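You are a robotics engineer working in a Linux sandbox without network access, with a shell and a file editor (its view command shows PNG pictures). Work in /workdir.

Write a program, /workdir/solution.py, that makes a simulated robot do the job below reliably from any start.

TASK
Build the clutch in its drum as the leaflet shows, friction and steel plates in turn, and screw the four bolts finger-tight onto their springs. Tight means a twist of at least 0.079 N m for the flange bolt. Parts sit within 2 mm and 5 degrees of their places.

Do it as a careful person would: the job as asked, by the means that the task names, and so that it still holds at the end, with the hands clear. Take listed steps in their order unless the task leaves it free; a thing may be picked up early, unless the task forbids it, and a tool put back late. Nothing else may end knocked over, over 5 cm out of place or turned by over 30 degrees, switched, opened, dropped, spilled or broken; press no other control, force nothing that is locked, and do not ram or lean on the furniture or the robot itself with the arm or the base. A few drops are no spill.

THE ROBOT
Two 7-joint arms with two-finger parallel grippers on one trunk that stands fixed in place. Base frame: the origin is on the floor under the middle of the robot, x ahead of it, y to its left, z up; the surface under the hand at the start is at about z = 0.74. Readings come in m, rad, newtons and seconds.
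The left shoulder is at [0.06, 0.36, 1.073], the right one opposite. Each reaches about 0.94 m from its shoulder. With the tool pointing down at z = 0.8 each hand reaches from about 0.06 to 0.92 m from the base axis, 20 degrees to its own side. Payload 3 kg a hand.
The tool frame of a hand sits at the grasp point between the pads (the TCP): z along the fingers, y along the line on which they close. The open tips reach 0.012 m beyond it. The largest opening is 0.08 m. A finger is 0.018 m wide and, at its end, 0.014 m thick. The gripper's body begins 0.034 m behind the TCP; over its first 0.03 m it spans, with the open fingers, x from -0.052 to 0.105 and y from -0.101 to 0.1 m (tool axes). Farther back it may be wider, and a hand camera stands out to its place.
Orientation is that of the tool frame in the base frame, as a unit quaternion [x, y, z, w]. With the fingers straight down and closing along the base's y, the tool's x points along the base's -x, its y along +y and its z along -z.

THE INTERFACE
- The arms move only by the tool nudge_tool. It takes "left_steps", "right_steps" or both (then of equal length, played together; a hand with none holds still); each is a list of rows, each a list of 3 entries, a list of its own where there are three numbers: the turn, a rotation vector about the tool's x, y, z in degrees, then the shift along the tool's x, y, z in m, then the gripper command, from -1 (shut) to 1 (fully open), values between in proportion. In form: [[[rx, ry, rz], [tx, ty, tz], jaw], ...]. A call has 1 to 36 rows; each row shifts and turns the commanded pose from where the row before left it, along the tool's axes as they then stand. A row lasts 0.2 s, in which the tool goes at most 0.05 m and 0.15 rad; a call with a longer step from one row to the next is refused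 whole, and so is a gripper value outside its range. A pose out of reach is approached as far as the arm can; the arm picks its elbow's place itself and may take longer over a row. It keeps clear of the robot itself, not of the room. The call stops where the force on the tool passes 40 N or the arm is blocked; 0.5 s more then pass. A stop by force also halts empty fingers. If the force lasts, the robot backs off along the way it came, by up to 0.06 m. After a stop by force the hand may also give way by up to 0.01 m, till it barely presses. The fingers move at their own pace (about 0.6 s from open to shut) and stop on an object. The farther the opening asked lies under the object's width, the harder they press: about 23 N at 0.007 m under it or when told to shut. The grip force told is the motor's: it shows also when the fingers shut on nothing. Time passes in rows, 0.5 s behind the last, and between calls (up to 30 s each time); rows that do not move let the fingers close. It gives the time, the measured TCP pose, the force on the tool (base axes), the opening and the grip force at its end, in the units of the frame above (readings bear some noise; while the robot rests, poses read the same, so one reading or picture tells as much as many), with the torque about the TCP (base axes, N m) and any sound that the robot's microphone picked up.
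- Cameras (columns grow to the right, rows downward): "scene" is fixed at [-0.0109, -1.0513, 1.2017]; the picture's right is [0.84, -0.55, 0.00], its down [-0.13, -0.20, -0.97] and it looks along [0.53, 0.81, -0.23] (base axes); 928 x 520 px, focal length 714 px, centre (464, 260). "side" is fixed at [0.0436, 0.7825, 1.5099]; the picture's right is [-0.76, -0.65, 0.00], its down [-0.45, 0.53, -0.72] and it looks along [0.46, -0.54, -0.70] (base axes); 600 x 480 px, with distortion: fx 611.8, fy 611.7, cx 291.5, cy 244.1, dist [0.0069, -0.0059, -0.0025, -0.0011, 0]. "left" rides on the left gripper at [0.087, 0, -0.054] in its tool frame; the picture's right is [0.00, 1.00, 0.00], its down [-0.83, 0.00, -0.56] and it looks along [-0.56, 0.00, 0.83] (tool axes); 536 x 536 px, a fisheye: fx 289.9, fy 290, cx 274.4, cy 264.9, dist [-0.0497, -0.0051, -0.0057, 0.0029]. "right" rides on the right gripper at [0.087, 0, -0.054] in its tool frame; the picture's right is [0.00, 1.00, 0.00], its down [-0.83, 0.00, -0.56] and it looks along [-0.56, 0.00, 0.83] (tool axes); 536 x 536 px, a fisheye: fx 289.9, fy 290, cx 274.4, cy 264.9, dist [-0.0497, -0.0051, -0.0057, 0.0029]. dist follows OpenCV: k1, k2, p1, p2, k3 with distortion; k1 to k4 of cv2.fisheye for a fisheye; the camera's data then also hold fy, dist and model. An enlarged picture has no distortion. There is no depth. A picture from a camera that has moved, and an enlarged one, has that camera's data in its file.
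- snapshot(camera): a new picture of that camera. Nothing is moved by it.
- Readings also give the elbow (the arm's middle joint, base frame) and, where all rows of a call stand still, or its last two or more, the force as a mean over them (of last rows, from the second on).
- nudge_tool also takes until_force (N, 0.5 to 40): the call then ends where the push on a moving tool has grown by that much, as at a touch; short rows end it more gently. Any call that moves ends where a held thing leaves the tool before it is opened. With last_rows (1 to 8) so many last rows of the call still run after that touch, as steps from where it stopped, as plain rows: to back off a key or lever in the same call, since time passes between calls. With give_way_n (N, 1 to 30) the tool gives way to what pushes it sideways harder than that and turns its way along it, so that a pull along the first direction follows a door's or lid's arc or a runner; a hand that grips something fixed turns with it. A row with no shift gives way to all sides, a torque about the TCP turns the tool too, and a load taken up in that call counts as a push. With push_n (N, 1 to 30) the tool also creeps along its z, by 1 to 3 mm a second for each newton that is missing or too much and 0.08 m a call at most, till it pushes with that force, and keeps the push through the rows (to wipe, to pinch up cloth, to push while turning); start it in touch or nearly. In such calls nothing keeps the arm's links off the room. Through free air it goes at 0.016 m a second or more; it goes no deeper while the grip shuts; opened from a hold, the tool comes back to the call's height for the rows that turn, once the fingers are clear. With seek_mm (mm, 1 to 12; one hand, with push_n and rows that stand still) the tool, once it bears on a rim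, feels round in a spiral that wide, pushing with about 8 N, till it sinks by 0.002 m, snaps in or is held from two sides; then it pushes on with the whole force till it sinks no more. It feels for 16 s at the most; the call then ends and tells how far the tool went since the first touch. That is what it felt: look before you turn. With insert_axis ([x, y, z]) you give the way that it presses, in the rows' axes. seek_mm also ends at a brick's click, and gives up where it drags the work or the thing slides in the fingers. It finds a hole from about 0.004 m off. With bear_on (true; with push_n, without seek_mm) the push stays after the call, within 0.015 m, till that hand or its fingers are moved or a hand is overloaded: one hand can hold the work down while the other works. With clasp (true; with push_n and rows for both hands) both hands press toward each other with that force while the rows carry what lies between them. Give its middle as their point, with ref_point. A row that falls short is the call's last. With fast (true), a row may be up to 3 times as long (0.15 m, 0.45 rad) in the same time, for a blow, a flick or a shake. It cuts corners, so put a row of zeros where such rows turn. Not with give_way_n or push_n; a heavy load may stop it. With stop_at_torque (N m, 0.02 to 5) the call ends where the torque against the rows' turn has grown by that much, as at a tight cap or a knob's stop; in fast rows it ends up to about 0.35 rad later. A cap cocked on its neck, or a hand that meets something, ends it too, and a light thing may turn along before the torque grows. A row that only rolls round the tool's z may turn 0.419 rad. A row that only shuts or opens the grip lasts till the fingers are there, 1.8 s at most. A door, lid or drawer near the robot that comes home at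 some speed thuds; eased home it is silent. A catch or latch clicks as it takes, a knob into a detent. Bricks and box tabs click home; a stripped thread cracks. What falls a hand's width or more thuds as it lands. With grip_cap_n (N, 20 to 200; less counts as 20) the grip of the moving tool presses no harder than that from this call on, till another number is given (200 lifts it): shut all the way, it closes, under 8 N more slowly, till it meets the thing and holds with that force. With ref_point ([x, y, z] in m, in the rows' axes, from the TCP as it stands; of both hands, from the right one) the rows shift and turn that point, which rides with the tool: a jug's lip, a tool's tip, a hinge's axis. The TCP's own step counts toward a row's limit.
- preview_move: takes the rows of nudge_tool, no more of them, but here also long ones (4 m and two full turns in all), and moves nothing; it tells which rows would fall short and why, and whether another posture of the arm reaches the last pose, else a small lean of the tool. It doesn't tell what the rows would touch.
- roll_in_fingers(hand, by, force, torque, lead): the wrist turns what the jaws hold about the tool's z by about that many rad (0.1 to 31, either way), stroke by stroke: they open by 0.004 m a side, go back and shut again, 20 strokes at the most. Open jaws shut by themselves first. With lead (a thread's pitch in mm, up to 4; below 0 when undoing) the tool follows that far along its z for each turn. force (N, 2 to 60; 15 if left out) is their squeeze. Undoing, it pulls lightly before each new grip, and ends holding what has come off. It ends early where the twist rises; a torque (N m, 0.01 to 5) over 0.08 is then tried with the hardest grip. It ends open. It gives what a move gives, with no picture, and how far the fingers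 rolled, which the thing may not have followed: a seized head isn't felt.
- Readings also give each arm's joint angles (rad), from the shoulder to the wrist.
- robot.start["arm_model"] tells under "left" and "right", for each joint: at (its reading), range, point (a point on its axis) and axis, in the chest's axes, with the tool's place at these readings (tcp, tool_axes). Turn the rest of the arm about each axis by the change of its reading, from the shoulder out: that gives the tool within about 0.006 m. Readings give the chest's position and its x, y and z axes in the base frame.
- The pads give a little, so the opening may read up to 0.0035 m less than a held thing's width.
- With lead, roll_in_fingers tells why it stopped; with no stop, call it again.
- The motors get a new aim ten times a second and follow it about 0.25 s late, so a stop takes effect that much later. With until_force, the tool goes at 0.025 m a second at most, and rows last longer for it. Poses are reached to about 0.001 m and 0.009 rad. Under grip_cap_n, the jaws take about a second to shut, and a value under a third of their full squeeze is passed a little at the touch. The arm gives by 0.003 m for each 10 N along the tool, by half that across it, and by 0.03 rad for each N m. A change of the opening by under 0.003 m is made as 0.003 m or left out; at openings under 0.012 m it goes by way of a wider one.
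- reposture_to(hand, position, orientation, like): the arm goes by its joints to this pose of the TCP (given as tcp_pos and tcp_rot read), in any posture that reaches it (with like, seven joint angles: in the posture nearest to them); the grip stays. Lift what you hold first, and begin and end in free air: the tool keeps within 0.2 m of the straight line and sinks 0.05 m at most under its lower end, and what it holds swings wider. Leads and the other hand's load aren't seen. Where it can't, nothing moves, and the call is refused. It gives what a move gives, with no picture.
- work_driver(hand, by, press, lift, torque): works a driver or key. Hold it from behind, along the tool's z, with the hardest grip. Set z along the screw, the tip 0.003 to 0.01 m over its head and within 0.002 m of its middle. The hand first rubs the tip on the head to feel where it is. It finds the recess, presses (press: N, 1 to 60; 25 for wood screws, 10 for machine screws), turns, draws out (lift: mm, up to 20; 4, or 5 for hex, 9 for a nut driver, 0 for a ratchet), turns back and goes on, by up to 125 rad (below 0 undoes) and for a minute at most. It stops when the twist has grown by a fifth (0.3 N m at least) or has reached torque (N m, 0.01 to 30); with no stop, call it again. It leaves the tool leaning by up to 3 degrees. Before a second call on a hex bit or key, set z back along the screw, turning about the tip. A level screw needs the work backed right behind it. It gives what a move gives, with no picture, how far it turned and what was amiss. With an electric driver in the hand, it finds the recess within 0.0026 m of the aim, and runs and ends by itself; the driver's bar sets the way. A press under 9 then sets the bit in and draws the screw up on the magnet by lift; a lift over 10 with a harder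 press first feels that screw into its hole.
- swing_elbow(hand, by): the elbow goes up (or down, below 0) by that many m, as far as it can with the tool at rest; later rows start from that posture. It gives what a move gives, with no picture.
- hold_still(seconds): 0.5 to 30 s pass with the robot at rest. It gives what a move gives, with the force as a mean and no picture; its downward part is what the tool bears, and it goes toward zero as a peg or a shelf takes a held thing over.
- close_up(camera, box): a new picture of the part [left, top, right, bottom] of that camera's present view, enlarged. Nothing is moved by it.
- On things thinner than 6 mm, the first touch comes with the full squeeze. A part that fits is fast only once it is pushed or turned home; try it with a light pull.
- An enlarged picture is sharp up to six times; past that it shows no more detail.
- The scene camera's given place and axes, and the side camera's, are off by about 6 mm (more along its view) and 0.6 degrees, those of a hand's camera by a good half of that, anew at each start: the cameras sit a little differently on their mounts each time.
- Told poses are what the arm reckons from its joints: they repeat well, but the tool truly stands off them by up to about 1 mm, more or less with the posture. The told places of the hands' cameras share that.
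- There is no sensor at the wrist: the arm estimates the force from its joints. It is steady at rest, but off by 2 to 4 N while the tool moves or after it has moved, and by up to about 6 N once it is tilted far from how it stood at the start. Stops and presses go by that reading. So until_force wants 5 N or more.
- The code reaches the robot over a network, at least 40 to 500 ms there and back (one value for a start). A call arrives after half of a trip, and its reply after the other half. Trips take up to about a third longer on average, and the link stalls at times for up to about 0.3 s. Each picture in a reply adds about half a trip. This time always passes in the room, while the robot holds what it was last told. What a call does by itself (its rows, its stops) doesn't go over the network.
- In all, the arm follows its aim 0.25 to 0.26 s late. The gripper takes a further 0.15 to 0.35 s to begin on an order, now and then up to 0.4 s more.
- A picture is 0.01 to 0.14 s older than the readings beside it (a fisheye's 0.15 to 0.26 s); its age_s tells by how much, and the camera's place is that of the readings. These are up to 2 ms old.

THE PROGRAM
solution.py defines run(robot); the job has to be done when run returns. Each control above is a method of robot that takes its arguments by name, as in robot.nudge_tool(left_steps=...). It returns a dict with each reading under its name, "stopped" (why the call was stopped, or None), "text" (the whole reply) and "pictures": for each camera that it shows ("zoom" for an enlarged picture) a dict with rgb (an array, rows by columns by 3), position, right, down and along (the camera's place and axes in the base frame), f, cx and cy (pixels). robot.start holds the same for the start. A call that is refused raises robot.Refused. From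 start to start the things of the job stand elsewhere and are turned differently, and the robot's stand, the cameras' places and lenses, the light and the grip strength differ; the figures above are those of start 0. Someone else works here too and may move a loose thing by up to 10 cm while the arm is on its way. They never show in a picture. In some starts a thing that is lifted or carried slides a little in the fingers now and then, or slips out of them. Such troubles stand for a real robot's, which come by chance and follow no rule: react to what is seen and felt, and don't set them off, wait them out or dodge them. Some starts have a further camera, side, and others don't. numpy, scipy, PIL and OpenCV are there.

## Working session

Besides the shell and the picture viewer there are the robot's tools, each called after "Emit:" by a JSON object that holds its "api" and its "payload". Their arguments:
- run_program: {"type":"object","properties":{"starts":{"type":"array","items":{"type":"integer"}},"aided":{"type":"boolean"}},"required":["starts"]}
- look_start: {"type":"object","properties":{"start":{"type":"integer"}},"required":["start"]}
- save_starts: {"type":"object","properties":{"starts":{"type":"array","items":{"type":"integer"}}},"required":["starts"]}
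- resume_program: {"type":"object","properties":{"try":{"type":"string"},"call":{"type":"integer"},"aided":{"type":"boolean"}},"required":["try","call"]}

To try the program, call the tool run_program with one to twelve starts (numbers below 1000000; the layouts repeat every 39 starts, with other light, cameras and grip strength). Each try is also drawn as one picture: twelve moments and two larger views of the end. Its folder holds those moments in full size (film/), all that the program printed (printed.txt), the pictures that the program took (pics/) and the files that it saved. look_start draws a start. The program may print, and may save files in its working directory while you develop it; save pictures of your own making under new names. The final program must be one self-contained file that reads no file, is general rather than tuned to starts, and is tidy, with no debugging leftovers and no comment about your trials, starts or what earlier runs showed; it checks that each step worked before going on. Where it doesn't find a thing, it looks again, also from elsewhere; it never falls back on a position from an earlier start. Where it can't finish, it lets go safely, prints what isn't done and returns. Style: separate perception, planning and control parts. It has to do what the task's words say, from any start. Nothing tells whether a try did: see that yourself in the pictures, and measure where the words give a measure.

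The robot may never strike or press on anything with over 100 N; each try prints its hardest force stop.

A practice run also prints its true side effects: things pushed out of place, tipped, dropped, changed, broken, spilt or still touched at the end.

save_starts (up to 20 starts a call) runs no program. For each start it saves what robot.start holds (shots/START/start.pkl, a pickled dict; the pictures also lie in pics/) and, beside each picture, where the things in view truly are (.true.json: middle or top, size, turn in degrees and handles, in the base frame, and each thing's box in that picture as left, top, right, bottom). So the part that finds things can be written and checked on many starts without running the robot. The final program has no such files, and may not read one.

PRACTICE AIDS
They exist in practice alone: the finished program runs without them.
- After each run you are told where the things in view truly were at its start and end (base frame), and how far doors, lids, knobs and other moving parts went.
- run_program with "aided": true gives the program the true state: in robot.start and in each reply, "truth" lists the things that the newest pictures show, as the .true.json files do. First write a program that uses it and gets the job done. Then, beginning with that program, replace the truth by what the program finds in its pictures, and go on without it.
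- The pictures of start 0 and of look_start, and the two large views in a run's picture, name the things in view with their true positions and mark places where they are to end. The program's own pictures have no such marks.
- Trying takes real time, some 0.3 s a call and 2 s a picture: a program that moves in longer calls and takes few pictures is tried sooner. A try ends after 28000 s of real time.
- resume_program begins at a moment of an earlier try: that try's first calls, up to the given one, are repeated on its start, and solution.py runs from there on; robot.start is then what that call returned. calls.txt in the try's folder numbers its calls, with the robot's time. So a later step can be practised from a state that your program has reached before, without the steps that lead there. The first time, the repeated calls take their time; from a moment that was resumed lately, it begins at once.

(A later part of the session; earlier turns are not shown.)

View /tmp/a.png

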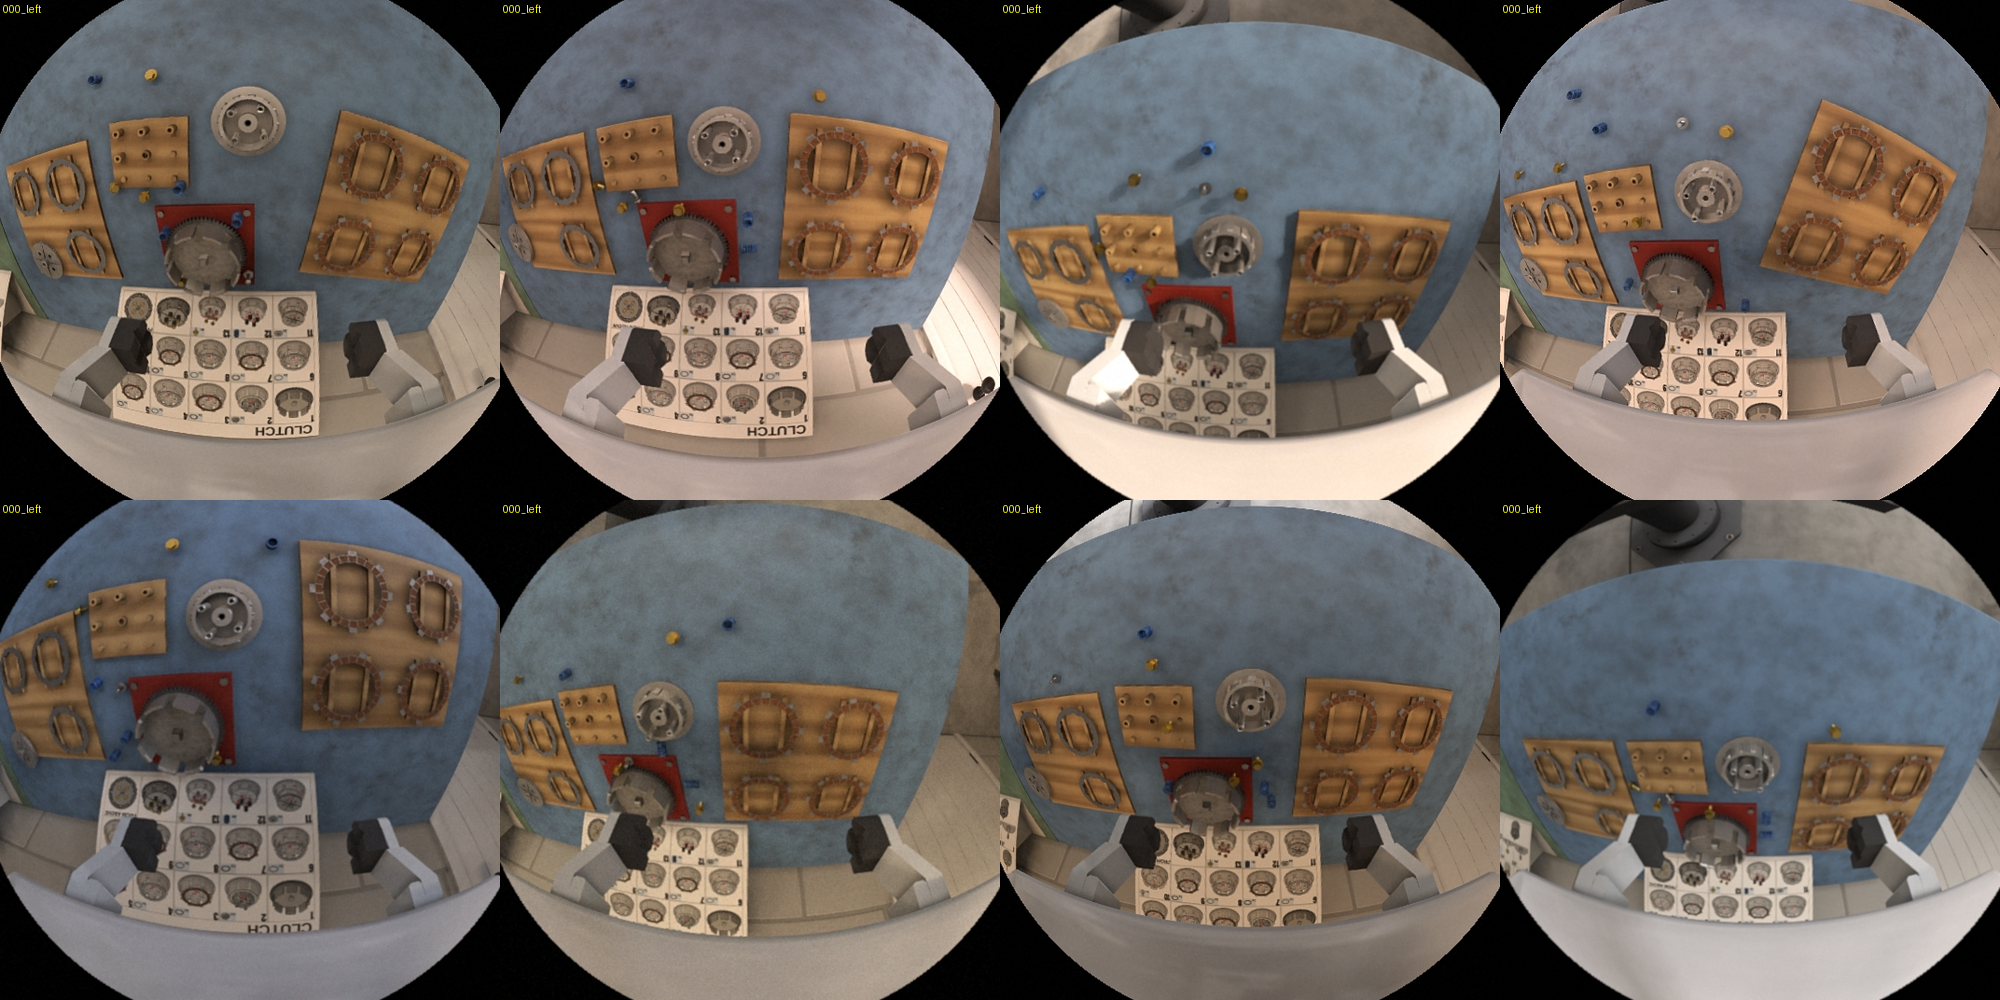

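```bash
cd /workdir && ls && ls dev runs && cat dev/xlib.py && cat dev/vis0.py
```

```text
dev
mont.py
pics
runs
shots
solution.py
start0
summ.py
dev:
cal1.py
cal2.pkl
cal2.py
cal3.py
cal4.py
cal5.pkl
cal5.py
g1.py
g2.py
g3.py
g4.py
lay.py
vis0.py
x1.py
x2.py
x3.py
xlib.py

runs:
003_start0
004_start0
005_start0
005_start1
005_start2
005_start3
006_start0
import numpy as np, pickle, cv2
from scipy.spatial.transform import Rotation as Ro
np.set_printoptions(precision=4,suppress=True,linewidth=200)
DOWN=np.diag([-1.,1.,-1.])
CAM_P=np.array([0.0866,0,-0.0537])
CAM_R=np.array([[0,1,0],[-0.8266,0,-0.5628],[-0.5628,0,0.8266]]).T
def rz(a): return Ro.from_rotvec([0,0,a]).as_matrix()
def rv(v): return Ro.from_rotvec(v).as_matrix()
class Arm:
    def __init__(s,robot,side):
        s.robot=robot; s.side=side; s.r=robot.start; s.jaw=1.0; s.log=[]
    @property
    def p(s): return np.array(s.r[s.side+'_tcp_pos'])
    @property
    def R(s): return Ro.from_quat(s.r[s.side+'_tcp_rot']).as_matrix()
    def rows(s,p0,R0,p,R,step=0.04,turn=0.14):
        w=Ro.from_matrix(R0.T@R).as_rotvec()
        n=int(max(1,np.ceil(np.linalg.norm(p-p0)/step),np.ceil(np.linalg.norm(w)/turn)))
        return [[list(map(float,np.degrees(w/n))),list(map(float,(R0@rv(w*i/n)).T@(p-p0)/n)),s.jaw] for i in range(n)]
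    def go(s,p,R=None,step=0.04,**kw):
        R=s.R if R is None else R
        rows=s.rows(s.p,s.R,np.array(p,float),R,step)
        for i in range(0,len(rows),36):
            s.raw(rows[i:i+36],**kw)
        print('go',s.side,np.array(p),'err',(s.p-p)*1000,np.degrees(Ro.from_matrix(R.T@s.R).as_rotvec()),s.r['stopped'],s.r[s.side+'_wrist_force'],s.r[s.side+'_joint angles'])
    def raw(s,rows,**kw):
        s.r=s.robot.nudge_tool(**{s.side+'_steps':rows},**kw)
        return s.r
    def grip(s,w,**kw):
        s.jaw=float(w/0.04-1); s.raw([[[0,0,0],[0,0,0],s.jaw]]*2,**kw)
        print('grip',w,s.r[s.side+'_finger_gap'],s.r[s.side+'_grasp_force'],s.r[s.side+'_wrist_force'],s.r['stopped'])
    def view(s,target,dist,yaw,pitch=0.0,ray=None):
        R=rz(np.radians(yaw))@DOWN@rv([0,np.radians(pitch),0])
        d=CAM_R[:,2] if ray is None else np.array([-np.sin(np.radians(ray)),0,np.cos(np.radians(ray))])
        s.go(np.array(target)-R@(CAM_P+d*dist),R)
    def pix(s,P):
        c=s.robot.start['pictures'][s.side]
        X=((np.atleast_2d(P)-s.p)@s.R-CAM_P)@CAM_R
        r=np.hypot(X[:,0],X[:,1])+1e-12; th=np.arctan2(r,X[:,2]); k=c['dist']
        td=th*(1+k[0]*th**2+k[1]*th**4+k[2]*th**6+k[3]*th**8)
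        return np.c_[c['cx']+c['f']*td*X[:,0]/r,c['cy']+c['fy']*td*X[:,1]/r]
    def zoom(s,name,target,rad,h=0.01):
        a=np.linspace(0,6.28,24)
        P=np.vstack([np.c_[np.cos(a)*rad,np.sin(a)*rad,a*0+z] for z in(-h,h)])+target
        u=s.pix(P); b=np.clip(np.r_[u.min(0),u.max(0)],0,535)
        return s.box(name,[int(x) for x in b])
    def box(s,name,b):
        r=s.robot.close_up(camera=s.side,box=b)
        return s.keep(name,r['pictures']['zoom'],box=b)
    def snap(s,name):
        r=s.robot.snapshot(camera=s.side)
        return s.keep(name,r['pictures'][s.side])
    def keep(s,name,pic,**kw):
        d=dict(pic,p=s.p,R=s.R,q=s.r[s.side+'_joint angles'],gap=s.r[s.side+'_finger_gap'],**kw)
        pickle.dump(d,open(name+'.pkl','wb')); cv2.imwrite(name+'.png',pic['rgb'][...,::-1])
        return d
def find(robot,name):
    return [t for t in robot.start['truth'] if name in t['name']]
import numpy as np, cv2, pickle
from scipy.spatial.transform import Rotation as Ro
from scipy.optimize import least_squares
np.set_printoptions(precision=2,suppress=True,linewidth=200)
MM=1e-3
def pose(p=(0,0,0),R=None):
    T=np.eye(4); T[:3,3]=p
    if R is not None: T[:3,:3]=R
    return T
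def twist(v): return pose(v[:3],Ro.from_rotvec(v[3:]).as_matrix())
inv=np.linalg.inv
def ap(T,P): return P@T[:3,:3].T+T[:3,3]
a_=np.arctan2(.5623,.8269)
MOUNT=pose([0.0867,0,-0.0538],np.array([[0,1,0],[-np.cos(a_),0,-np.sin(a_)],[-np.sin(a_),0,np.cos(a_)]]).T)
class V:
    def __init__(s,f):
        d=s.d=pickle.load(open(f,'rb')); s.name=f
        s.rgb=d['rgb']; s.img=cv2.GaussianBlur(s.rgb.astype(np.float32),(0,0),0.8)
        Rc=Ro.from_matrix(np.array([d['right'],d['down'],d['along']]).T).as_matrix()
        s.tool=pose(d['position'],Rc)@inv(MOUNT); s.f=d['f']; s.c=np.array([d['cx'],d['cy']]); s.gap=d['gap']
    def proj(s,X): return X[:,:2]/X[:,2:]*s.f+s.c-0.5
    def ray(s,uv): return np.r_[(np.array(uv)+0.5-s.c)/s.f,1]
def search(v,X,T,reach,thr=2.0):
    u=v.proj(X); t=v.proj(X+T*1e-4)-u; t/=np.linalg.norm(t,axis=1)[:,None]+1e-12; n=np.c_[-t[:,1],t[:,0]]
    s=np.arange(-reach-1,reach+1.01,.5); pr=0
    for k in(-1.5,0,1.5):
        g=(u[:,None]+n[:,None]*s[None,:,None]+t[:,None]*k).astype(np.float32)
        pr=pr+cv2.remap(v.img,g[...,0],g[...,1],cv2.INTER_CUBIC,borderMode=cv2.BORDER_REPLICATE)/3
    g=np.linalg.norm(pr[:,2:]-pr[:,:-2],axis=2); s=s[1:-1]
    pk=(g[:,1:-1]>=g[:,2:])&(g[:,1:-1]>g[:,:-2])
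    sc=pk*g[:,1:-1]*np.exp(-(s[1:-1]/reach)**2)
    i=sc.argmax(1)+1; r=np.arange(len(u)); a,b,c=g[r,i-1],g[r,i],g[r,i+1]
    off=s[i]+0.25*(a-c)/np.minimum(a-2*b+c,-1e-6)
    ok=(sc.max(1)>0)&(b>thr)&(u>3).all(1)&(u<532).all(1)
    return u+n*off[:,None],n,ok
def seg(a,b,step=1.0,trim=0.5):
    a,b=np.array(a,float),np.array(b,float); n=step if isinstance(step,int) else 6
    t=np.linspace(.12,.88,n)[:,None]; d=(b-a)/np.linalg.norm(b-a)
    return np.c_[a+(b-a)*t,np.tile(d,(n,1))]
def arc(r,z,a0=0,a1=360,n=60,c=(0,0)):
    a=np.radians(a0+(a1-a0)*(np.arange(n)+.5)/n)
    return np.c_[c[0]+r*np.cos(a),c[1]+r*np.sin(a),a*0+z,-np.sin(a),np.cos(a),a*0]
def rep(E,n,a0=0):
    o=[]
    for k in range(n):
        R=Ro.from_rotvec([0,0,2*np.pi*k/n+np.radians(a0)]).as_matrix(); o.append(np.c_[E[:,:3]@R.T,E[:,3:]@R.T])
    return np.vstack(o)
def mirror(E): return np.vstack([E,E*[1,-1,1,1,-1,1]])
def draw(v,X,out=None,k=2,ok=None):
    im=cv2.resize(v.rgb[...,::-1],None,fx=k,fy=k,interpolation=cv2.INTER_CUBIC)
    for i,u in enumerate(v.proj(X)):
        cv2.circle(im,tuple(int(x) for x in np.clip((u+.5)*k*16-8,-1e6,1e6)),14,(0,255,0) if ok is None or ok[i] else (0,0,255),-1,cv2.LINE_AA,4)
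    if out: cv2.imwrite(out,im)
    return im
def bundle(x0,obs,reaches,prior=None,verbose=True):
    """x0: dict of arrays; obs: list of (view, keys, fn(x)->(X,T[,vis]) in camera frame)"""
    keys=list(x0); sl={}; i=0
    for k in keys: sl[k]=slice(i,i+len(x0[k])); i+=len(x0[k])
    x=np.concatenate([x0[k] for k in keys]).astype(float); xi=x.copy(); un=lambda x:{k:x[sl[k]] for k in keys}
    W=np.zeros(len(x))+1e-3
    for k,w in (prior or {}).items(): W[sl[k]]=w
    for reach in reaches:
        H=np.diag(W); g=W*(x-xi); rs=[]
        for v,ks,fn in obs:
            o=fn(un(x)); X,T=o[:2]; m,n,ok=search(v,X,T,reach)
            if len(o)>2: ok&=o[2]
            r=((v.proj(X)-m)*n).sum(1); r[~ok]=0
            idx=np.concatenate([np.arange(len(x))[sl[k]] for k in ks]); J=[]
            for j in idx:
                y=x.copy(); y[j]+=1e-3; J.append(((v.proj(fn(un(y))[0])-v.proj(X))*n).sum(1)/1e-3)
            J=np.array(J).T; w=ok/(1+(r/(reach*.3))**2)**2
            H[np.ix_(idx,idx)]+=J.T@(J*w[:,None]); g[idx]+=J.T@(w*r); rs.append(np.median(abs(r[ok])))
        x=x-np.linalg.solve(H+np.eye(len(x))*1e-2,g)
    if verbose: print('median res',np.array(rs))
    return un(x)
def tw(v): return twist(np.array(v)*1e-3)
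def tocam(T,E): return ap(T,E[:,:3]*MM),E[:,3:6]@T[:3,:3].T
```

```bash
cd /workdir && cat dev/g4.py && cat dev/cal2.py && cat dev/g2.py
```

```text
from g2 import *
import sys
def hides(tubes,P,eye,m=.3):
    D=eye-P; out=np.zeros(len(P),bool)
    for cx,cy,ri,ro,z0,z1 in tubes:
        ta,tb=(z0+m-P[:,2])/D[:,2],(z1-m-P[:,2])/D[:,2]
        t0,t1=np.clip(np.minimum(ta,tb),0,1),np.clip(np.maximum(ta,tb),0,1)
        Q=P[:,:2]-(cx,cy); d=D[:,:2]; r=lambda t:np.linalg.norm(Q+d*t[:,None],axis=1)
        tm=np.clip(-(Q*d).sum(1)/(d*d).sum(1),t0,t1)
        out|=(t1>t0)&(r(tm)<ro-m)&(np.maximum(r(t0),r(t1))>ri+m)
    return out
def barrel(cx,cy,r,z0,z1,eye,n=8):
    d=eye[:2]-(cx,cy); a=np.arctan2(d[1],d[0]); b=np.arccos(min(1,r/np.hypot(*d)))
    return np.vstack([seg((cx+r*np.cos(t),cy+r*np.sin(t),z0),(cx+r*np.cos(t),cy+r*np.sin(t),z1),n) for t in(a-b,a+b)])
def poly(pts,n): return np.vstack([seg(a,b,n) for a,b in zip(pts,pts[1:])])
pol=lambda r,a,z:(r*np.cos(np.radians(a)),r*np.sin(np.radians(a)),z)
def drum(g,eye):
    xo,w,Ro,xi,Ri,wt,xt,Rt,zf,zc,zt,hx,hr,hz,sw,sc,st,sz,b,gr,gz=g
    f=np.vstack([poly([pol(Ro,22.5,zt),(xo-.3,wt,zt),(xt,wt,zt),pol(Rt,22.5,zt)],5),seg((xo,w,zf),(xo,w,zc),8),seg((xi,w,zf),(xi,w,zc),8),seg((xi,w,zc),pol(Ri,22.5,zc),4),seg((xi,w,zf),pol(Ri,22.5,zf),4)])
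    hexa=poly([np.add(pol(hr,a,hz),(hx,hx,0)) for a in range(0,361,60)],3)
    hexa=np.vstack([hexa-[2*hx*i,2*hx*j,0,0,0,0] for i in(0,1) for j in(0,1)])
    sh=np.vstack([seg((sw,-sw,sc),(sw,sw,sc),5),seg((st,-st,sz),(st,st,sz),5),seg((b,-b,8),(b,b,8),20)])
    E=np.vstack([rep(mirror(f),8),hexa,rep(sh,4)])
    return E,[(0,0,57,61,0,64),(0,0,0,70,8,24),(0,0,0,7,0,47)]
def hub(g,eye):
    R,zf,wi,wo,zw,so,sw,zs,tw_,tr,pr,po,pt,pi,pj,zp,br,bz,hr=g
    p=pr/2**.5
    sp=np.vstack([seg((so,-sw,zs),(so,sw,zs),3),seg((so,-sw,zf),(so,sw,zf),3),seg((tr,-tw_,zw),(tr,tw_,zw),2),mirror(np.vstack([seg((so,sw,zf),(so,sw,zs),4),seg((so,sw,zs),(tr,tw_,zw),2)]))])
    E=[arc(R,zf,n=80),arc(wi,zw),rep(arc(wo,zw,-6,6,3),12,PH+15),rep(sp,12,PH),rep(np.vstack([arc(pi,zp,n=12,c=(p,p)),arc(pj,zp-.8,n=12,c=(p,p))]),4),arc(br-.7,bz,n=24),arc(hr,bz,n=16),barrel(0,0,br,4,bz,eye)]
    T=[(0,0,wi,wo,0,zw),(0,0,4,br,0,bz)]
    for i in(-p,p):
        for j in(-p,p): E.append(barrel(i,j,po,20,zp,eye)); T.append((i,j,4,po,0,zp))
    return np.vstack(E),T
def press(g,eye):
    R,zt,pr,hr,br,bt,bz,ci=g; p=pr/2**.5
    return np.vstack([arc(R,zt),arc(R,0),rep(arc(hr,zt,n=16,c=(p,p)),4),arc(bt,bz,n=24),arc(ci,bz,n=16),barrel(0,0,br,zt,bz,eye)]),[(0,0,0,R,0,zt),(0,0,0,br,0,bz)]
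def fit(fn,g,views,T0,name,p0=None):
    x={'g':g,'p':np.zeros(6)}; obs=[]; pr={'g':.05,'p':p0 or [.01,.01,1e4,1e4,1e4,.001]}
    for i,v in enumerate(views):
        x[f'v{i}']=np.zeros(6); pr[f'v{i}']=[30,30,30,10,10,10]
        def f(x,v=v,i=i):
            T=inv(v.cam)@T0@tw(x['p'])@tw(x[f'v{i}']); eye=inv(T)[:3,3]*1000; E,tubes=fn(x['g'],eye)
            return *tocam(T,E),~hides(tubes,E[:,:3],eye)
        obs.append((v,['g','p',f'v{i}'],f))
    x=bundle(x,obs,[10,8,6,5],dict(pr,g=1e4),0); x=bundle(x,obs,[5,5,4,4,3,3,2,2,2],pr)
    print(name,x['g'],x['p'],[x[f'v{i}'][:3] for i in range(len(views))])
    return [cv2.convertScaleAbs(draw(o[0],o[2](x)[0][o[2](x)[2]],k=1.5),alpha=1.4) for o in obs]
def P0(x,y,z,a): return twist(np.r_[x*MM,y*MM,z*MM,0,0,np.radians(a)])
if __name__=='__main__':
    PH=15
    a=fit(drum,[62.3,7,62.7,56,56.6,8.7,57.7,58.5,33,61,65,73,6.9,14,7,47,5,50,84.5,72,24],[load(f'drum{i}',ML) for i in range(4)],P0(748.5,150.75,740,-.6),'drum')
    b=fit(hub,[54,4,35,39.7,26.5,42.3,4.6,22.5,2.6,40.3,27,5.2,4.6,3.8,3.1,47,13,24,4.4],[load(f'hub{i}',ML) for i in range(6)],P0(581.5,235.3,740,-86),'hub')
    H=np.array([[816.42,-254.97,760.2],[847.56,-233.99,757.92],[868.57,-265.44,754.2],[837.25,-286.43,757.48]])
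    ex=H[0]+H[1]-H[2]-H[3]; ex/=np.linalg.norm(ex); ez=np.cross(H[1]-H[3],H[0]-H[2]); ez/=np.linalg.norm(ez); ex-=ez*(ex@ez)
    c=fit(press,[54,10.5,27,5.9,11,10.3,23,4.9],[load(f'pp{i}',MR) for i in range(4)],pose((H.mean(0)-10.5*ez)*MM,np.c_[ex,np.cross(ez,ex),ez]),'press',[.001]*6)
    cv2.imwrite('/tmp/a.png',np.vstack([np.hstack([a[1],b[4]]),np.hstack([b[3],c[1]])]))
from vis0 import *
import json,glob
def truth(s):
    T={}
    for f in glob.glob(f'../shots/{s}/pics/*.true.json'):
        for t in json.load(open(f))['things']: T[(t['name'],tuple(t['centre']))]=t
    return list(T.values())
def fric(g):
    ri,ro,gap,tr,tw_,tz=g
    pad=[arc(ri,0,-5.5,5.5,3),arc(ro,0,-5.5,5.5,3)]
    c,s=np.cos(np.radians(7.5-gap)),np.sin(np.radians(7.5-gap))
    pad.append(mirror(seg((ri*c,ri*s,0),(ro*c,ro*s,0),3)))
    tab=np.vstack([seg((tr,-tw_,tz),(tr,tw_,tz),4),mirror(seg((55,tw_,tz),(tr,tw_,tz),3))])
    return np.vstack([rep(np.vstack(pad),24),rep(tab,8)])
def steel(g):
    ri,rn,ro,w=g
    return np.vstack([arc(ro,0,n=96),rep(np.vstack([arc(rn,0,9,21,4),seg((ri,-w,0),(ri,w,0),4),mirror(seg((ri,w,0),(np.sqrt(rn*rn-w*w),w,0),3))]),12)])
FP=dict(A=(8.8,-11.65,6),B=(8.8,-7.3,6),C=(8.8,-7.02,-9.5),D=(8.8,-11.66,-9.77),E=(8.8,-13.03,-9.58),F=(8.8,-5.68,-9.93),G=(10.46,-22.93,-25.69),H=(10.66,-22.61,-36.46),I=(-7.5,-5.82,-9.8),J=(11,-13.6,-26.),K=(11.17,-10.17,-26.41),L=(11.08,-9.26,-27.48),M=(11.31,-8.95,-36.61),N=(8.5,-11,6.6))
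def fing(g,gap):
    P=dict(zip(FP,np.reshape(g,(-1,3))))
    E=[seg(P[a],P[b],n) for a,b,n in(('A','D',8),('B','C',10),('E','G',12),('G','H',8),('F','I',8),('F','J',8),('L','M',8))]
    E+=[seg(P['N'],P['N']+[0,10,0],12),seg(P['I'],P['I']+[0,5,0],8),seg(P['C']*[1,0,1]+[0,-5,0],P['C']*[1,0,1],6),seg(P['K']-[0,3.4,0],P['K'],6)]
    E=np.vstack(E); E[:,1]-=gap*500
    return mirror(E)
if __name__=='__main__':
    x={'gf':[45.1,53.9,.8,62,6,-.3],'gs':[41,44.3,54.5,4.8],'fg':np.ravel(list(FP.values()))}; obs=[]; fobs=[]; prior={}
    for s in range(4):
        for h,name in(('left','friction'),('right','steel')):
            t=sorted([t for t in truth(s) if name in t['name']],key=lambda t:t['centre'][0]+abs(abs(t['centre'][1])-0.3))[0]
            T0=twist(np.r_[t['centre'][:2],t['foot_top_z'][1],0,0,np.radians(t['yaw'])])
            k=f'{h[0]}{s}'; x['m'+k]=np.zeros(6); x['p'+k]=np.zeros(6); prior['m'+k]=.05; prior['p'+k]=.5
            for i in range(7):
                v=V(f'../runs/005_start{s}/{h}_v{i}.pkl'); gk='gf' if h=='left' else 'gs'
                obs.append((v,['m'+k,'p'+k,gk],lambda x,v=v,k=k,T0=T0,gk=gk:tocam(inv(v.tool@tw(x['m'+k])@MOUNT)@T0@tw(x['p'+k]),(fric if gk=='gf' else steel)(x[gk]))))
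            for n in('f0a','f0b','f1','f2'):
                v=V(f'../runs/005_start{s}/{h}_{n}.pkl')
                fobs.append((v,['f'+k,'fg'],lambda x,v=v,k=k:tocam(inv(tw(x['f'+k])@MOUNT),fing(x['fg'],v.gap))))
    x=bundle(x,obs,[25,25,20,20,15,15,10,10],dict(prior,gf=1e5,gs=1e5),0)
    x=bundle(x,obs,[8,6,4,4,3,3,3,3],prior)
    print(x['gf'],x['gs'])
    ks=[h+str(s) for s in range(4) for h in 'lr']
    y={'fg':x['fg']}
    for k in ks: y['f'+k]=np.zeros(6)
    pr={'f'+k:[.1,.1,.1,10,10,10] for k in ks}
    y=bundle(y,fobs,[40,40,30,25,25,20,20,15,15,10,10],dict(pr,fg=1e6),0)
    y=bundle(y,fobs,[8,6,4,4,3,3,2,2,2],dict(fg=3))
    for k in ks:
        d=tw(x['m'+k])@inv(tw(y['f'+k]))
        print(k,x['m'+k],y['f'+k],np.r_[d[:3,3],Ro.from_matrix(d[:3,:3]).as_rotvec()]*1000,x['p'+k][:3])
    pickle.dump((x,y),open('cal2.pkl','wb'))
from vis0 import *
x,y=pickle.load(open('cal5.pkl','rb'))
G=tw([-2,0,2.25,0,0,0]); ML=G@tw(y['fl0'])@MOUNT; MR=G@tw(y['fr0'])@MOUNT
def load(n,M):
    v=V(f'../runs/004_start0/{n}.pkl'); v.cam=v.tool@M; return v
def ortho(v,c,half,z,n=700):
    g=(np.arange(n)+.5)/n*2*half-half; X,Y=np.meshgrid(g,-g)
    P=np.c_[X.ravel()*MM+c[0],Y.ravel()*MM+c[1],np.full(n*n,z)]
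    u=v.proj(ap(inv(v.cam),P)).astype(np.float32).reshape(n,n,2)
    im=cv2.remap(v.rgb[...,::-1],u[...,0],u[...,1],cv2.INTER_CUBIC); im=cv2.convertScaleAbs(im,alpha=1.5)
    for t in range(-int(half)//10*10,int(half),10):
        p=int((t+half)/2/half*n); cv2.line(im,(p,0),(p,8),(0,255,255)); cv2.putText(im,str(t),(p-8,20),0,.35,(0,255,255)); cv2.line(im,(0,n-p),(8,n-p),(0,255,255)); cv2.putText(im,str(t),(10,n-p+3),0,.35,(0,255,255))
    return im
def tri(*a):
    A=[];B=[]
    for v,p in a:
        d=v.cam[:3,:3]@v.ray(p); d/=np.linalg.norm(d); P=np.eye(3)-np.outer(d,d); A.append(P);B.append(P@v.cam[:3,3])
    x,res,*_=np.linalg.lstsq(np.vstack(A),np.concatenate(B)); return np.r_[x*1000,np.sqrt(res)*1000]
if __name__=='__main__':
    d=[load(f'drum{i}',ML) for i in range(4)]
    m=lambda i,u,w:(d[i],(535.5-(u-500*i+.5)*536/500,535.5-(w+.5)*536/500))
    print('shaft top',tri(m(0,221,200),m(1,768,241),m(2,1199,199),m(3,1723,196)))
    print('base corner near left',tri(m(0,33,413),m(1,762,520)))
    print('hex near right',tri(m(0,373,393),m(1,961,221),m(2,1114,477),m(3,1950,432)))
    print('hex near left',tri(m(0,59,384),m(2,1014,189)))
    print('hex far left',tri(m(0,124,86),m(1,541,327)))
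    print('hex far right',tri(m(0,336,91),m(1,717,104),m(2,1423,296)))
    cv2.imwrite('/tmp/a.png',np.vstack([np.hstack([cv2.convertScaleAbs(draw(v,np.zeros((0,3)),k=1.75),alpha=1.6) for v in r]) for r in(d[:2],d[2:])]))
```

```bash
cd /workdir && cat dev/cal5.py && cat dev/lay.py && cat summ.py && cat mont.py && cat dev/x3.py && ls runs/004_start0 runs/006_start0
```

```text
from cal2 import *
x,_=pickle.load(open('cal2.pkl','rb'))
D='../runs/005_start0/left_'
a,b=V(D+'f0a.pkl'),V(D+'f2.pkl')
pts=dict(A=((400,53),(202,54)),B=((425,53),(226,54)),C=((389,122),(222,128)),D=((361,123),(193,129)),E=((355,124),(185,130)),F=((395,123),(230,130)),G=((219,230),(94,237)),H=((154,326),(69,348)),I=((422,170),(233,179)),J=((273,230),(160,238)),K=((304,231),(188,244)),L=((306,240),(194,254)),M=((261,326),(187,348)),N=((410,50.5),(208,51.5)))
M=tw(x['ml0'])@MOUNT; P0={}
for k,(u,w) in pts.items():
    A=[];B=[]
    for v,p in((a,u),(b,w)):
        d=M[:3,:3]@v.ray(p); d/=np.linalg.norm(d); o=M[:3,3]+[0,v.gap/2,0]
        P=np.eye(3)-np.outer(d,d); A.append(P);B.append(P@o)
    P0[k]=np.linalg.lstsq(np.vstack(A),np.concatenate(B))[0]*1000
P0['H']=P0['H']*.8+P0['G']*.2;P0['M']=P0['M']*.8+P0['L']*.2
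S=[(P0[a],P0[b]) for a,b in('AD','BC','EG','GH','FI','FJ','LM')]+[(P0['N'],P0['N']+[0,9,0]),(P0['I'],P0['I']+[0,5,0]),(P0['C']+[0,2,0],P0['C']+[0,7,0]),(P0['K']-[0,3.4,0],P0['K'])]
def fing(g,gap):
    E=np.vstack([seg(a,b,10) for a,b in np.reshape(g,(-1,2,3))]); E[:,1]-=gap*500
    return mirror(E)
ks=[h+str(s) for s in range(4) for h in 'lr']
y={'fg':np.ravel(S)}; fobs=[]; pr={}
def fs(XT,e): 
    f=np.array([1+e*1e-3,1+e*1e-3,1]); return XT[0]*f,XT[1]*f
for k in ks:
    y['f'+k]=x['m'+k].copy(); y['i'+k]=[0]
    for n in('f0a','f0b','f1','f2'):
        v=V(f"../runs/005_start{k[1]}/{dict(l='left',r='right')[k[0]]}_{n}.pkl"); g='g'+k+n[:2]; y[g]=[0,0]; pr[g]=1e5
        fobs.append((v,['f'+k,'fg',g,'i'+k],lambda x,v=v,k=k,g=g:fs(tocam(inv(tw(x['f'+k])@MOUNT),fing(x['fg'],v.gap+x[g][0]*1e-3)+[0,x[g][1],0,0,0,0]),x['i'+k][0])))
fi={'i'+k:1e5 for k in ks}
y=bundle(y,fobs,[20,15,15,10,10],dict(pr,fg=1e6,**fi,**{'f'+k:[.1,.1,.1,100,100,100] for k in ks}),0)
y=bundle(y,fobs,[8,6,4,4,3,3,2,2,2],dict(pr,fg=1,**fi))
def rep_():
  for k in ks:
    d=tw(x['m'+k])@inv(tw(y['f'+k]))
    print(k,y['f'+k],np.r_[d[:3,3],Ro.from_matrix(d[:3,:3]).as_rotvec()]*1000,x['p'+k][2].round(1),y['i'+k],y['g'+k+'f1'],y['g'+k+'f2'])
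p2={g:w for g,w in pr.items() if g[-2:]!='f2'}
p2={g:[3e2,1e5] for g in p2}
y=bundle(y,fobs,[8,8,8,8,8,8,6,6,6,5,5,5,4,4,3,3,2,2,2],dict(p2,fg=.02,**fi)); rep_()
pickle.dump((x,y),open('cal5.pkl','wb'))
print(np.reshape(y['fg'],(-1,6))); print([y['g'+k+'f0'][0].round(2) for k in ks],[o[0].gap for o in fobs[::4]])
from vis0 import *
def projf(c,P):
    X=(P-c['position'])@np.array([c['right'],c['down'],c['along']]).T
    r=np.hypot(X[:,0],X[:,1])+1e-12; th=np.arctan2(r,X[:,2]); k=c['dist']
    td=th*(1+k[0]*th**2+k[1]*th**4+k[2]*th**6+k[3]*th**8)
    return np.c_[c['cx']+c['f']*td*X[:,0]/r,c['cy']+c['fy']*td*X[:,1]/r]
if __name__=='__main__':
  o=[]
  for s in range(39):
    d=pickle.load(open(f'../shots/{s}/start.pkl','rb')); c=d['pictures']['left']
    X,Y=np.mgrid[.3:1.1:.001,-.1:.5:.001]
    u=projf(c,np.c_[X.ravel(),Y.ravel(),np.full(X.size,.748)]).astype(np.float32).reshape(*X.shape,2)
    im=cv2.remap(c['rgb'],u[...,0],u[...,1],cv2.INTER_LINEAR).astype(float)
    m=((im[...,0]>2.1*im[...,1])&(im[...,0]>40)&(im[...,1]<1.35*im[...,2])).astype(np.uint8)
    n,l,st,_=cv2.connectedComponentsWithStats(m); i=1+st[1:,4].argmax(); m=l==i
    x0=np.percentile(X[m],2); mm=m&(X<x0+.03); y=(Y[mm].min()+Y[mm].max())/2; x=x0+.084
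    o.append(f'{s}:({x:.3f},{y:.3f}) {np.hypot(x+.019-.06,y-.019-.36):.3f}')
  print('  '.join(o))
import json,glob,pickle
import sys
for s in map(int,sys.argv[1:]):
    T={}
    for f in glob.glob(f'shots/{s}/pics/*.true.json'):
        for t in json.load(open(f))['things']:
            T[(t['name'],tuple(t.get('centre',t.get('top',[]))))]=t
    o=[]
    for k in sorted(T):
        t=T[k]
        n=t['name'].split()[-1] if 'plate' not in t['name'] else t['name'][:3]
        if n in('bro','ste') and t['tilt']==0 and abs(t['centre'][2]-.758)<.0015: continue
        c=t['centre']
        o.append(f"{n[:3]}({c[0]*1000:.0f},{c[1]*1000:.0f},{c[2]*1000-740:.0f}{'|T%d'%t['tilt'] if t['tilt'] else ''})")
    print(s,' '.join(o))
#!/usr/bin/env python3
# usage: mont.py out cols size [-r] files...
import sys
from PIL import Image, ImageDraw
a=sys.argv[1:]
out,cols,size=a[0],int(a[1]),int(a[2]); fs=a[3:]
rot=False
if fs[0]=='-r': rot=True; fs=fs[1:]
rows=(len(fs)+cols-1)//cols
W=Image.new('RGB',(cols*size,rows*size))
for i,f in enumerate(fs):
    im=Image.open(f).convert('RGB')
    if rot: im=im.rotate(180)
    k=size/max(im.size); im=im.resize((int(im.width*k),int(im.height*k)),Image.LANCZOS)
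    ImageDraw.Draw(im).text((3,3),f.split('/')[-1][:-4],fill=(255,255,0))
    W.paste(im,(i%cols*size,i//cols*size))
W.save(out)
import builtins
LOG=open('log.txt','w')
def print(*a): builtins.print(*a,file=LOG,flush=True)
def run(robot):
    A=Arm(robot,'left'); rng=np.random.default_rng(0)
    A.go([0.72,0.17,0.90],DOWN)
    Z=[[0,0,0],[0,0,0],1]
    A.raw([Z]*3); p0=A.p; R0=A.R; c=np.zeros(3)
    def step(tag,d,n=1,z=2,**kw):
        nonlocal c
        d=np.array(d,float)*1e-3; c=c+d
        A.raw([[[0,0,0],list(map(float,DOWN@d/n)),1]]*n+[Z]*z,**kw)
        print(tag,(d*1000).round(1),'err',((A.p-p0-c)*1000).round(1),(Ro.from_matrix(A.R@R0.T).as_rotvec()*1000).round(0),A.r['left_wrist_force'],A.r['time'])
    for i in range(6): step('down5',[0,0,-5])
    step('up',[0,0,30],z=0); step('still',[0,0,0],z=0); step('still',[0,0,0],z=0)
    for i in range(6): step('down5 lat',[*rng.normal(size=2)*.6,-5])
    step('up',[0,0,30])
    for i in range(4): step('slow',[0,0,-5],n=10)
    for i in range(3): step('until',[0,0,-3],n=3,until_force=8)
    for i in range(3): step('up',[0,0,20]); step('down',[0,0,-20],n=2)
    for i in range(10): step('x',[.25,0,0],z=0)
    for i in range(10): step('y',[0,.25,0],z=0)
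    for i in range(4): step('y',[0,-1,0],z=0)
    for k in range(4):
        rows=[]; prev=np.zeros(3)
        for j in range(12):
            a=(11-j)/11*.002*np.array([np.cos(j*2.1),np.sin(j*2.1),np.cos(j*3.14)*.7]); rows.append([[0,0,0],list(map(float,a-prev)),1]); prev=a
        step('pre',rng.normal(size=3)*5); A.raw(rows); step('dither',[0,0,0],z=0)
    r=robot.preview_move(left_steps=[[[0,0,0],[-.2,0,0],1]]); print(r)
runs/004_start0:
calls.txt
closed.pkl
closed.png
drum0.pkl
drum0.png
drum1.pkl
drum1.png
drum2.pkl
drum2.png
drum3.pkl
drum3.png
film
film.png
fingC.pkl
fingC.png
fingL.pkl
fingL.png
fingR.pkl
fingR.png
fp0.pkl
fp0.png
fp1.pkl
fp1.png
fp2.pkl
fp2.png
hub0.pkl
hub0.png
hub1.pkl
hub1.png
hub2.pkl
hub2.png
hub3.pkl
hub3.png
hub4.pkl
hub4.png
hub5.pkl
hub5.png
pics
pin0.pkl
pin0.png
pin1.pkl
pin1.png
pin2.pkl
pin2.png
pinall.pkl
pinall.png
pp0.pkl
pp0.png
pp1.pkl
pp1.png
pp2.pkl
pp2.png
pp3.pkl
pp3.png
printed.txt
solution.py
sp0.pkl
sp0.png
sp1.pkl
sp1.png
sp2.pkl
sp2.png
spr0.pkl
spr0.png
spr1.pkl
spr1.png
spr2.pkl
spr2.png

runs/006_start0:
calls.txt
film
film.png
log.txt
pics
printed.txt
solution.py
```

View /workdir/start0/pics/000_side.png

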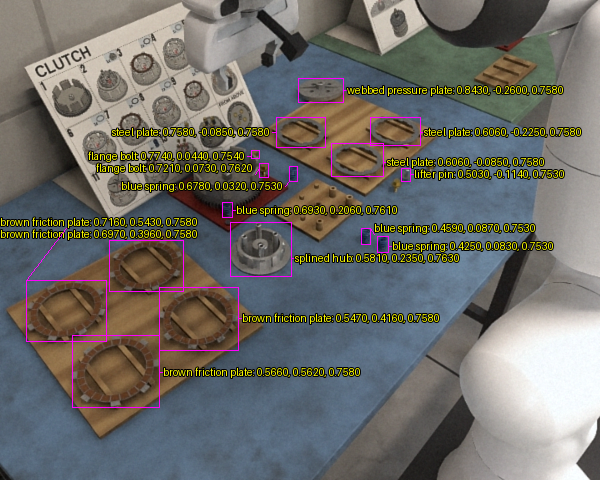

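```bash
cd /workdir && R=runs/004_start0 && python mont.py /tmp/a.png 3 500 -r $R/pin0.png $R/pin1.png $R/pin2.png $R/spr0.png $R/spr1.png $R/pinall.png; cat shots/0/pics/000_side.true.json | head -c 1500
```

```text
{"time_s": 0.0, "things": [{"name": "splined hub", "centre": [0.581, 0.235, 0.763], "size": [0.108, 0.108, 0.047], "yaw": -86.0, "tilt": 0, "foot_top_z": [0.74, 0.787], "box": [230, 222, 291, 276]}, {"name": "brown friction plate", "centre": [0.547, 0.416, 0.758], "size": [0.124, 0.124, 0.003], "yaw": -97.0, "tilt": 0, "foot_top_z": [0.757, 0.76], "box": [159, 287, 238, 350]}, {"name": "steel plate", "centre": [0.606, -0.085, 0.758], "size": [0.109, 0.109, 0.002], "yaw": -85.0, "tilt": 0, "foot_top_z": [0.757, 0.759], "box": [331, 143, 383, 176]}, {"name": "brown friction plate", "centre": [0.566, 0.562, 0.758], "size": [0.124, 0.124, 0.003], "yaw": -83.0, "tilt": 0, "foot_top_z": [0.757, 0.76], "box": [72, 335, 159, 407]}, {"name": "steel plate", "centre": [0.606, -0.225, 0.758], "size": [0.109, 0.109, 0.002], "yaw": -75.0, "tilt": 0, "foot_top_z": [0.757, 0.759], "box": [370, 117, 420, 145]}, {"name": "brown friction plate", "centre": [0.697, 0.396, 0.758], "size": [0.124, 0.124, 0.003], "yaw": -69.0, "tilt": 0, "foot_top_z": [0.757, 0.76], "box": [109, 240, 183, 291]}, {"name": "steel plate", "centre": [0.758, -0.085, 0.758], "size": [0.109, 0.109, 0.002], "yaw": -65.0, "tilt": 0, "foot_top_z": [0.757, 0.759], "box": [276, 117, 325, 147]}, {"name": "brown friction plate", "centre": [0.716, 0.543, 0.758], "size": [0.124, 0.124, 0.003], "yaw": -55.0, "tilt": 0, "foot_top_z": [0.757, 0.76], "box": [26, 280, 106, 341]}, {"name": "webbed pressure plate", "centre": [0.843, -0.26
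```

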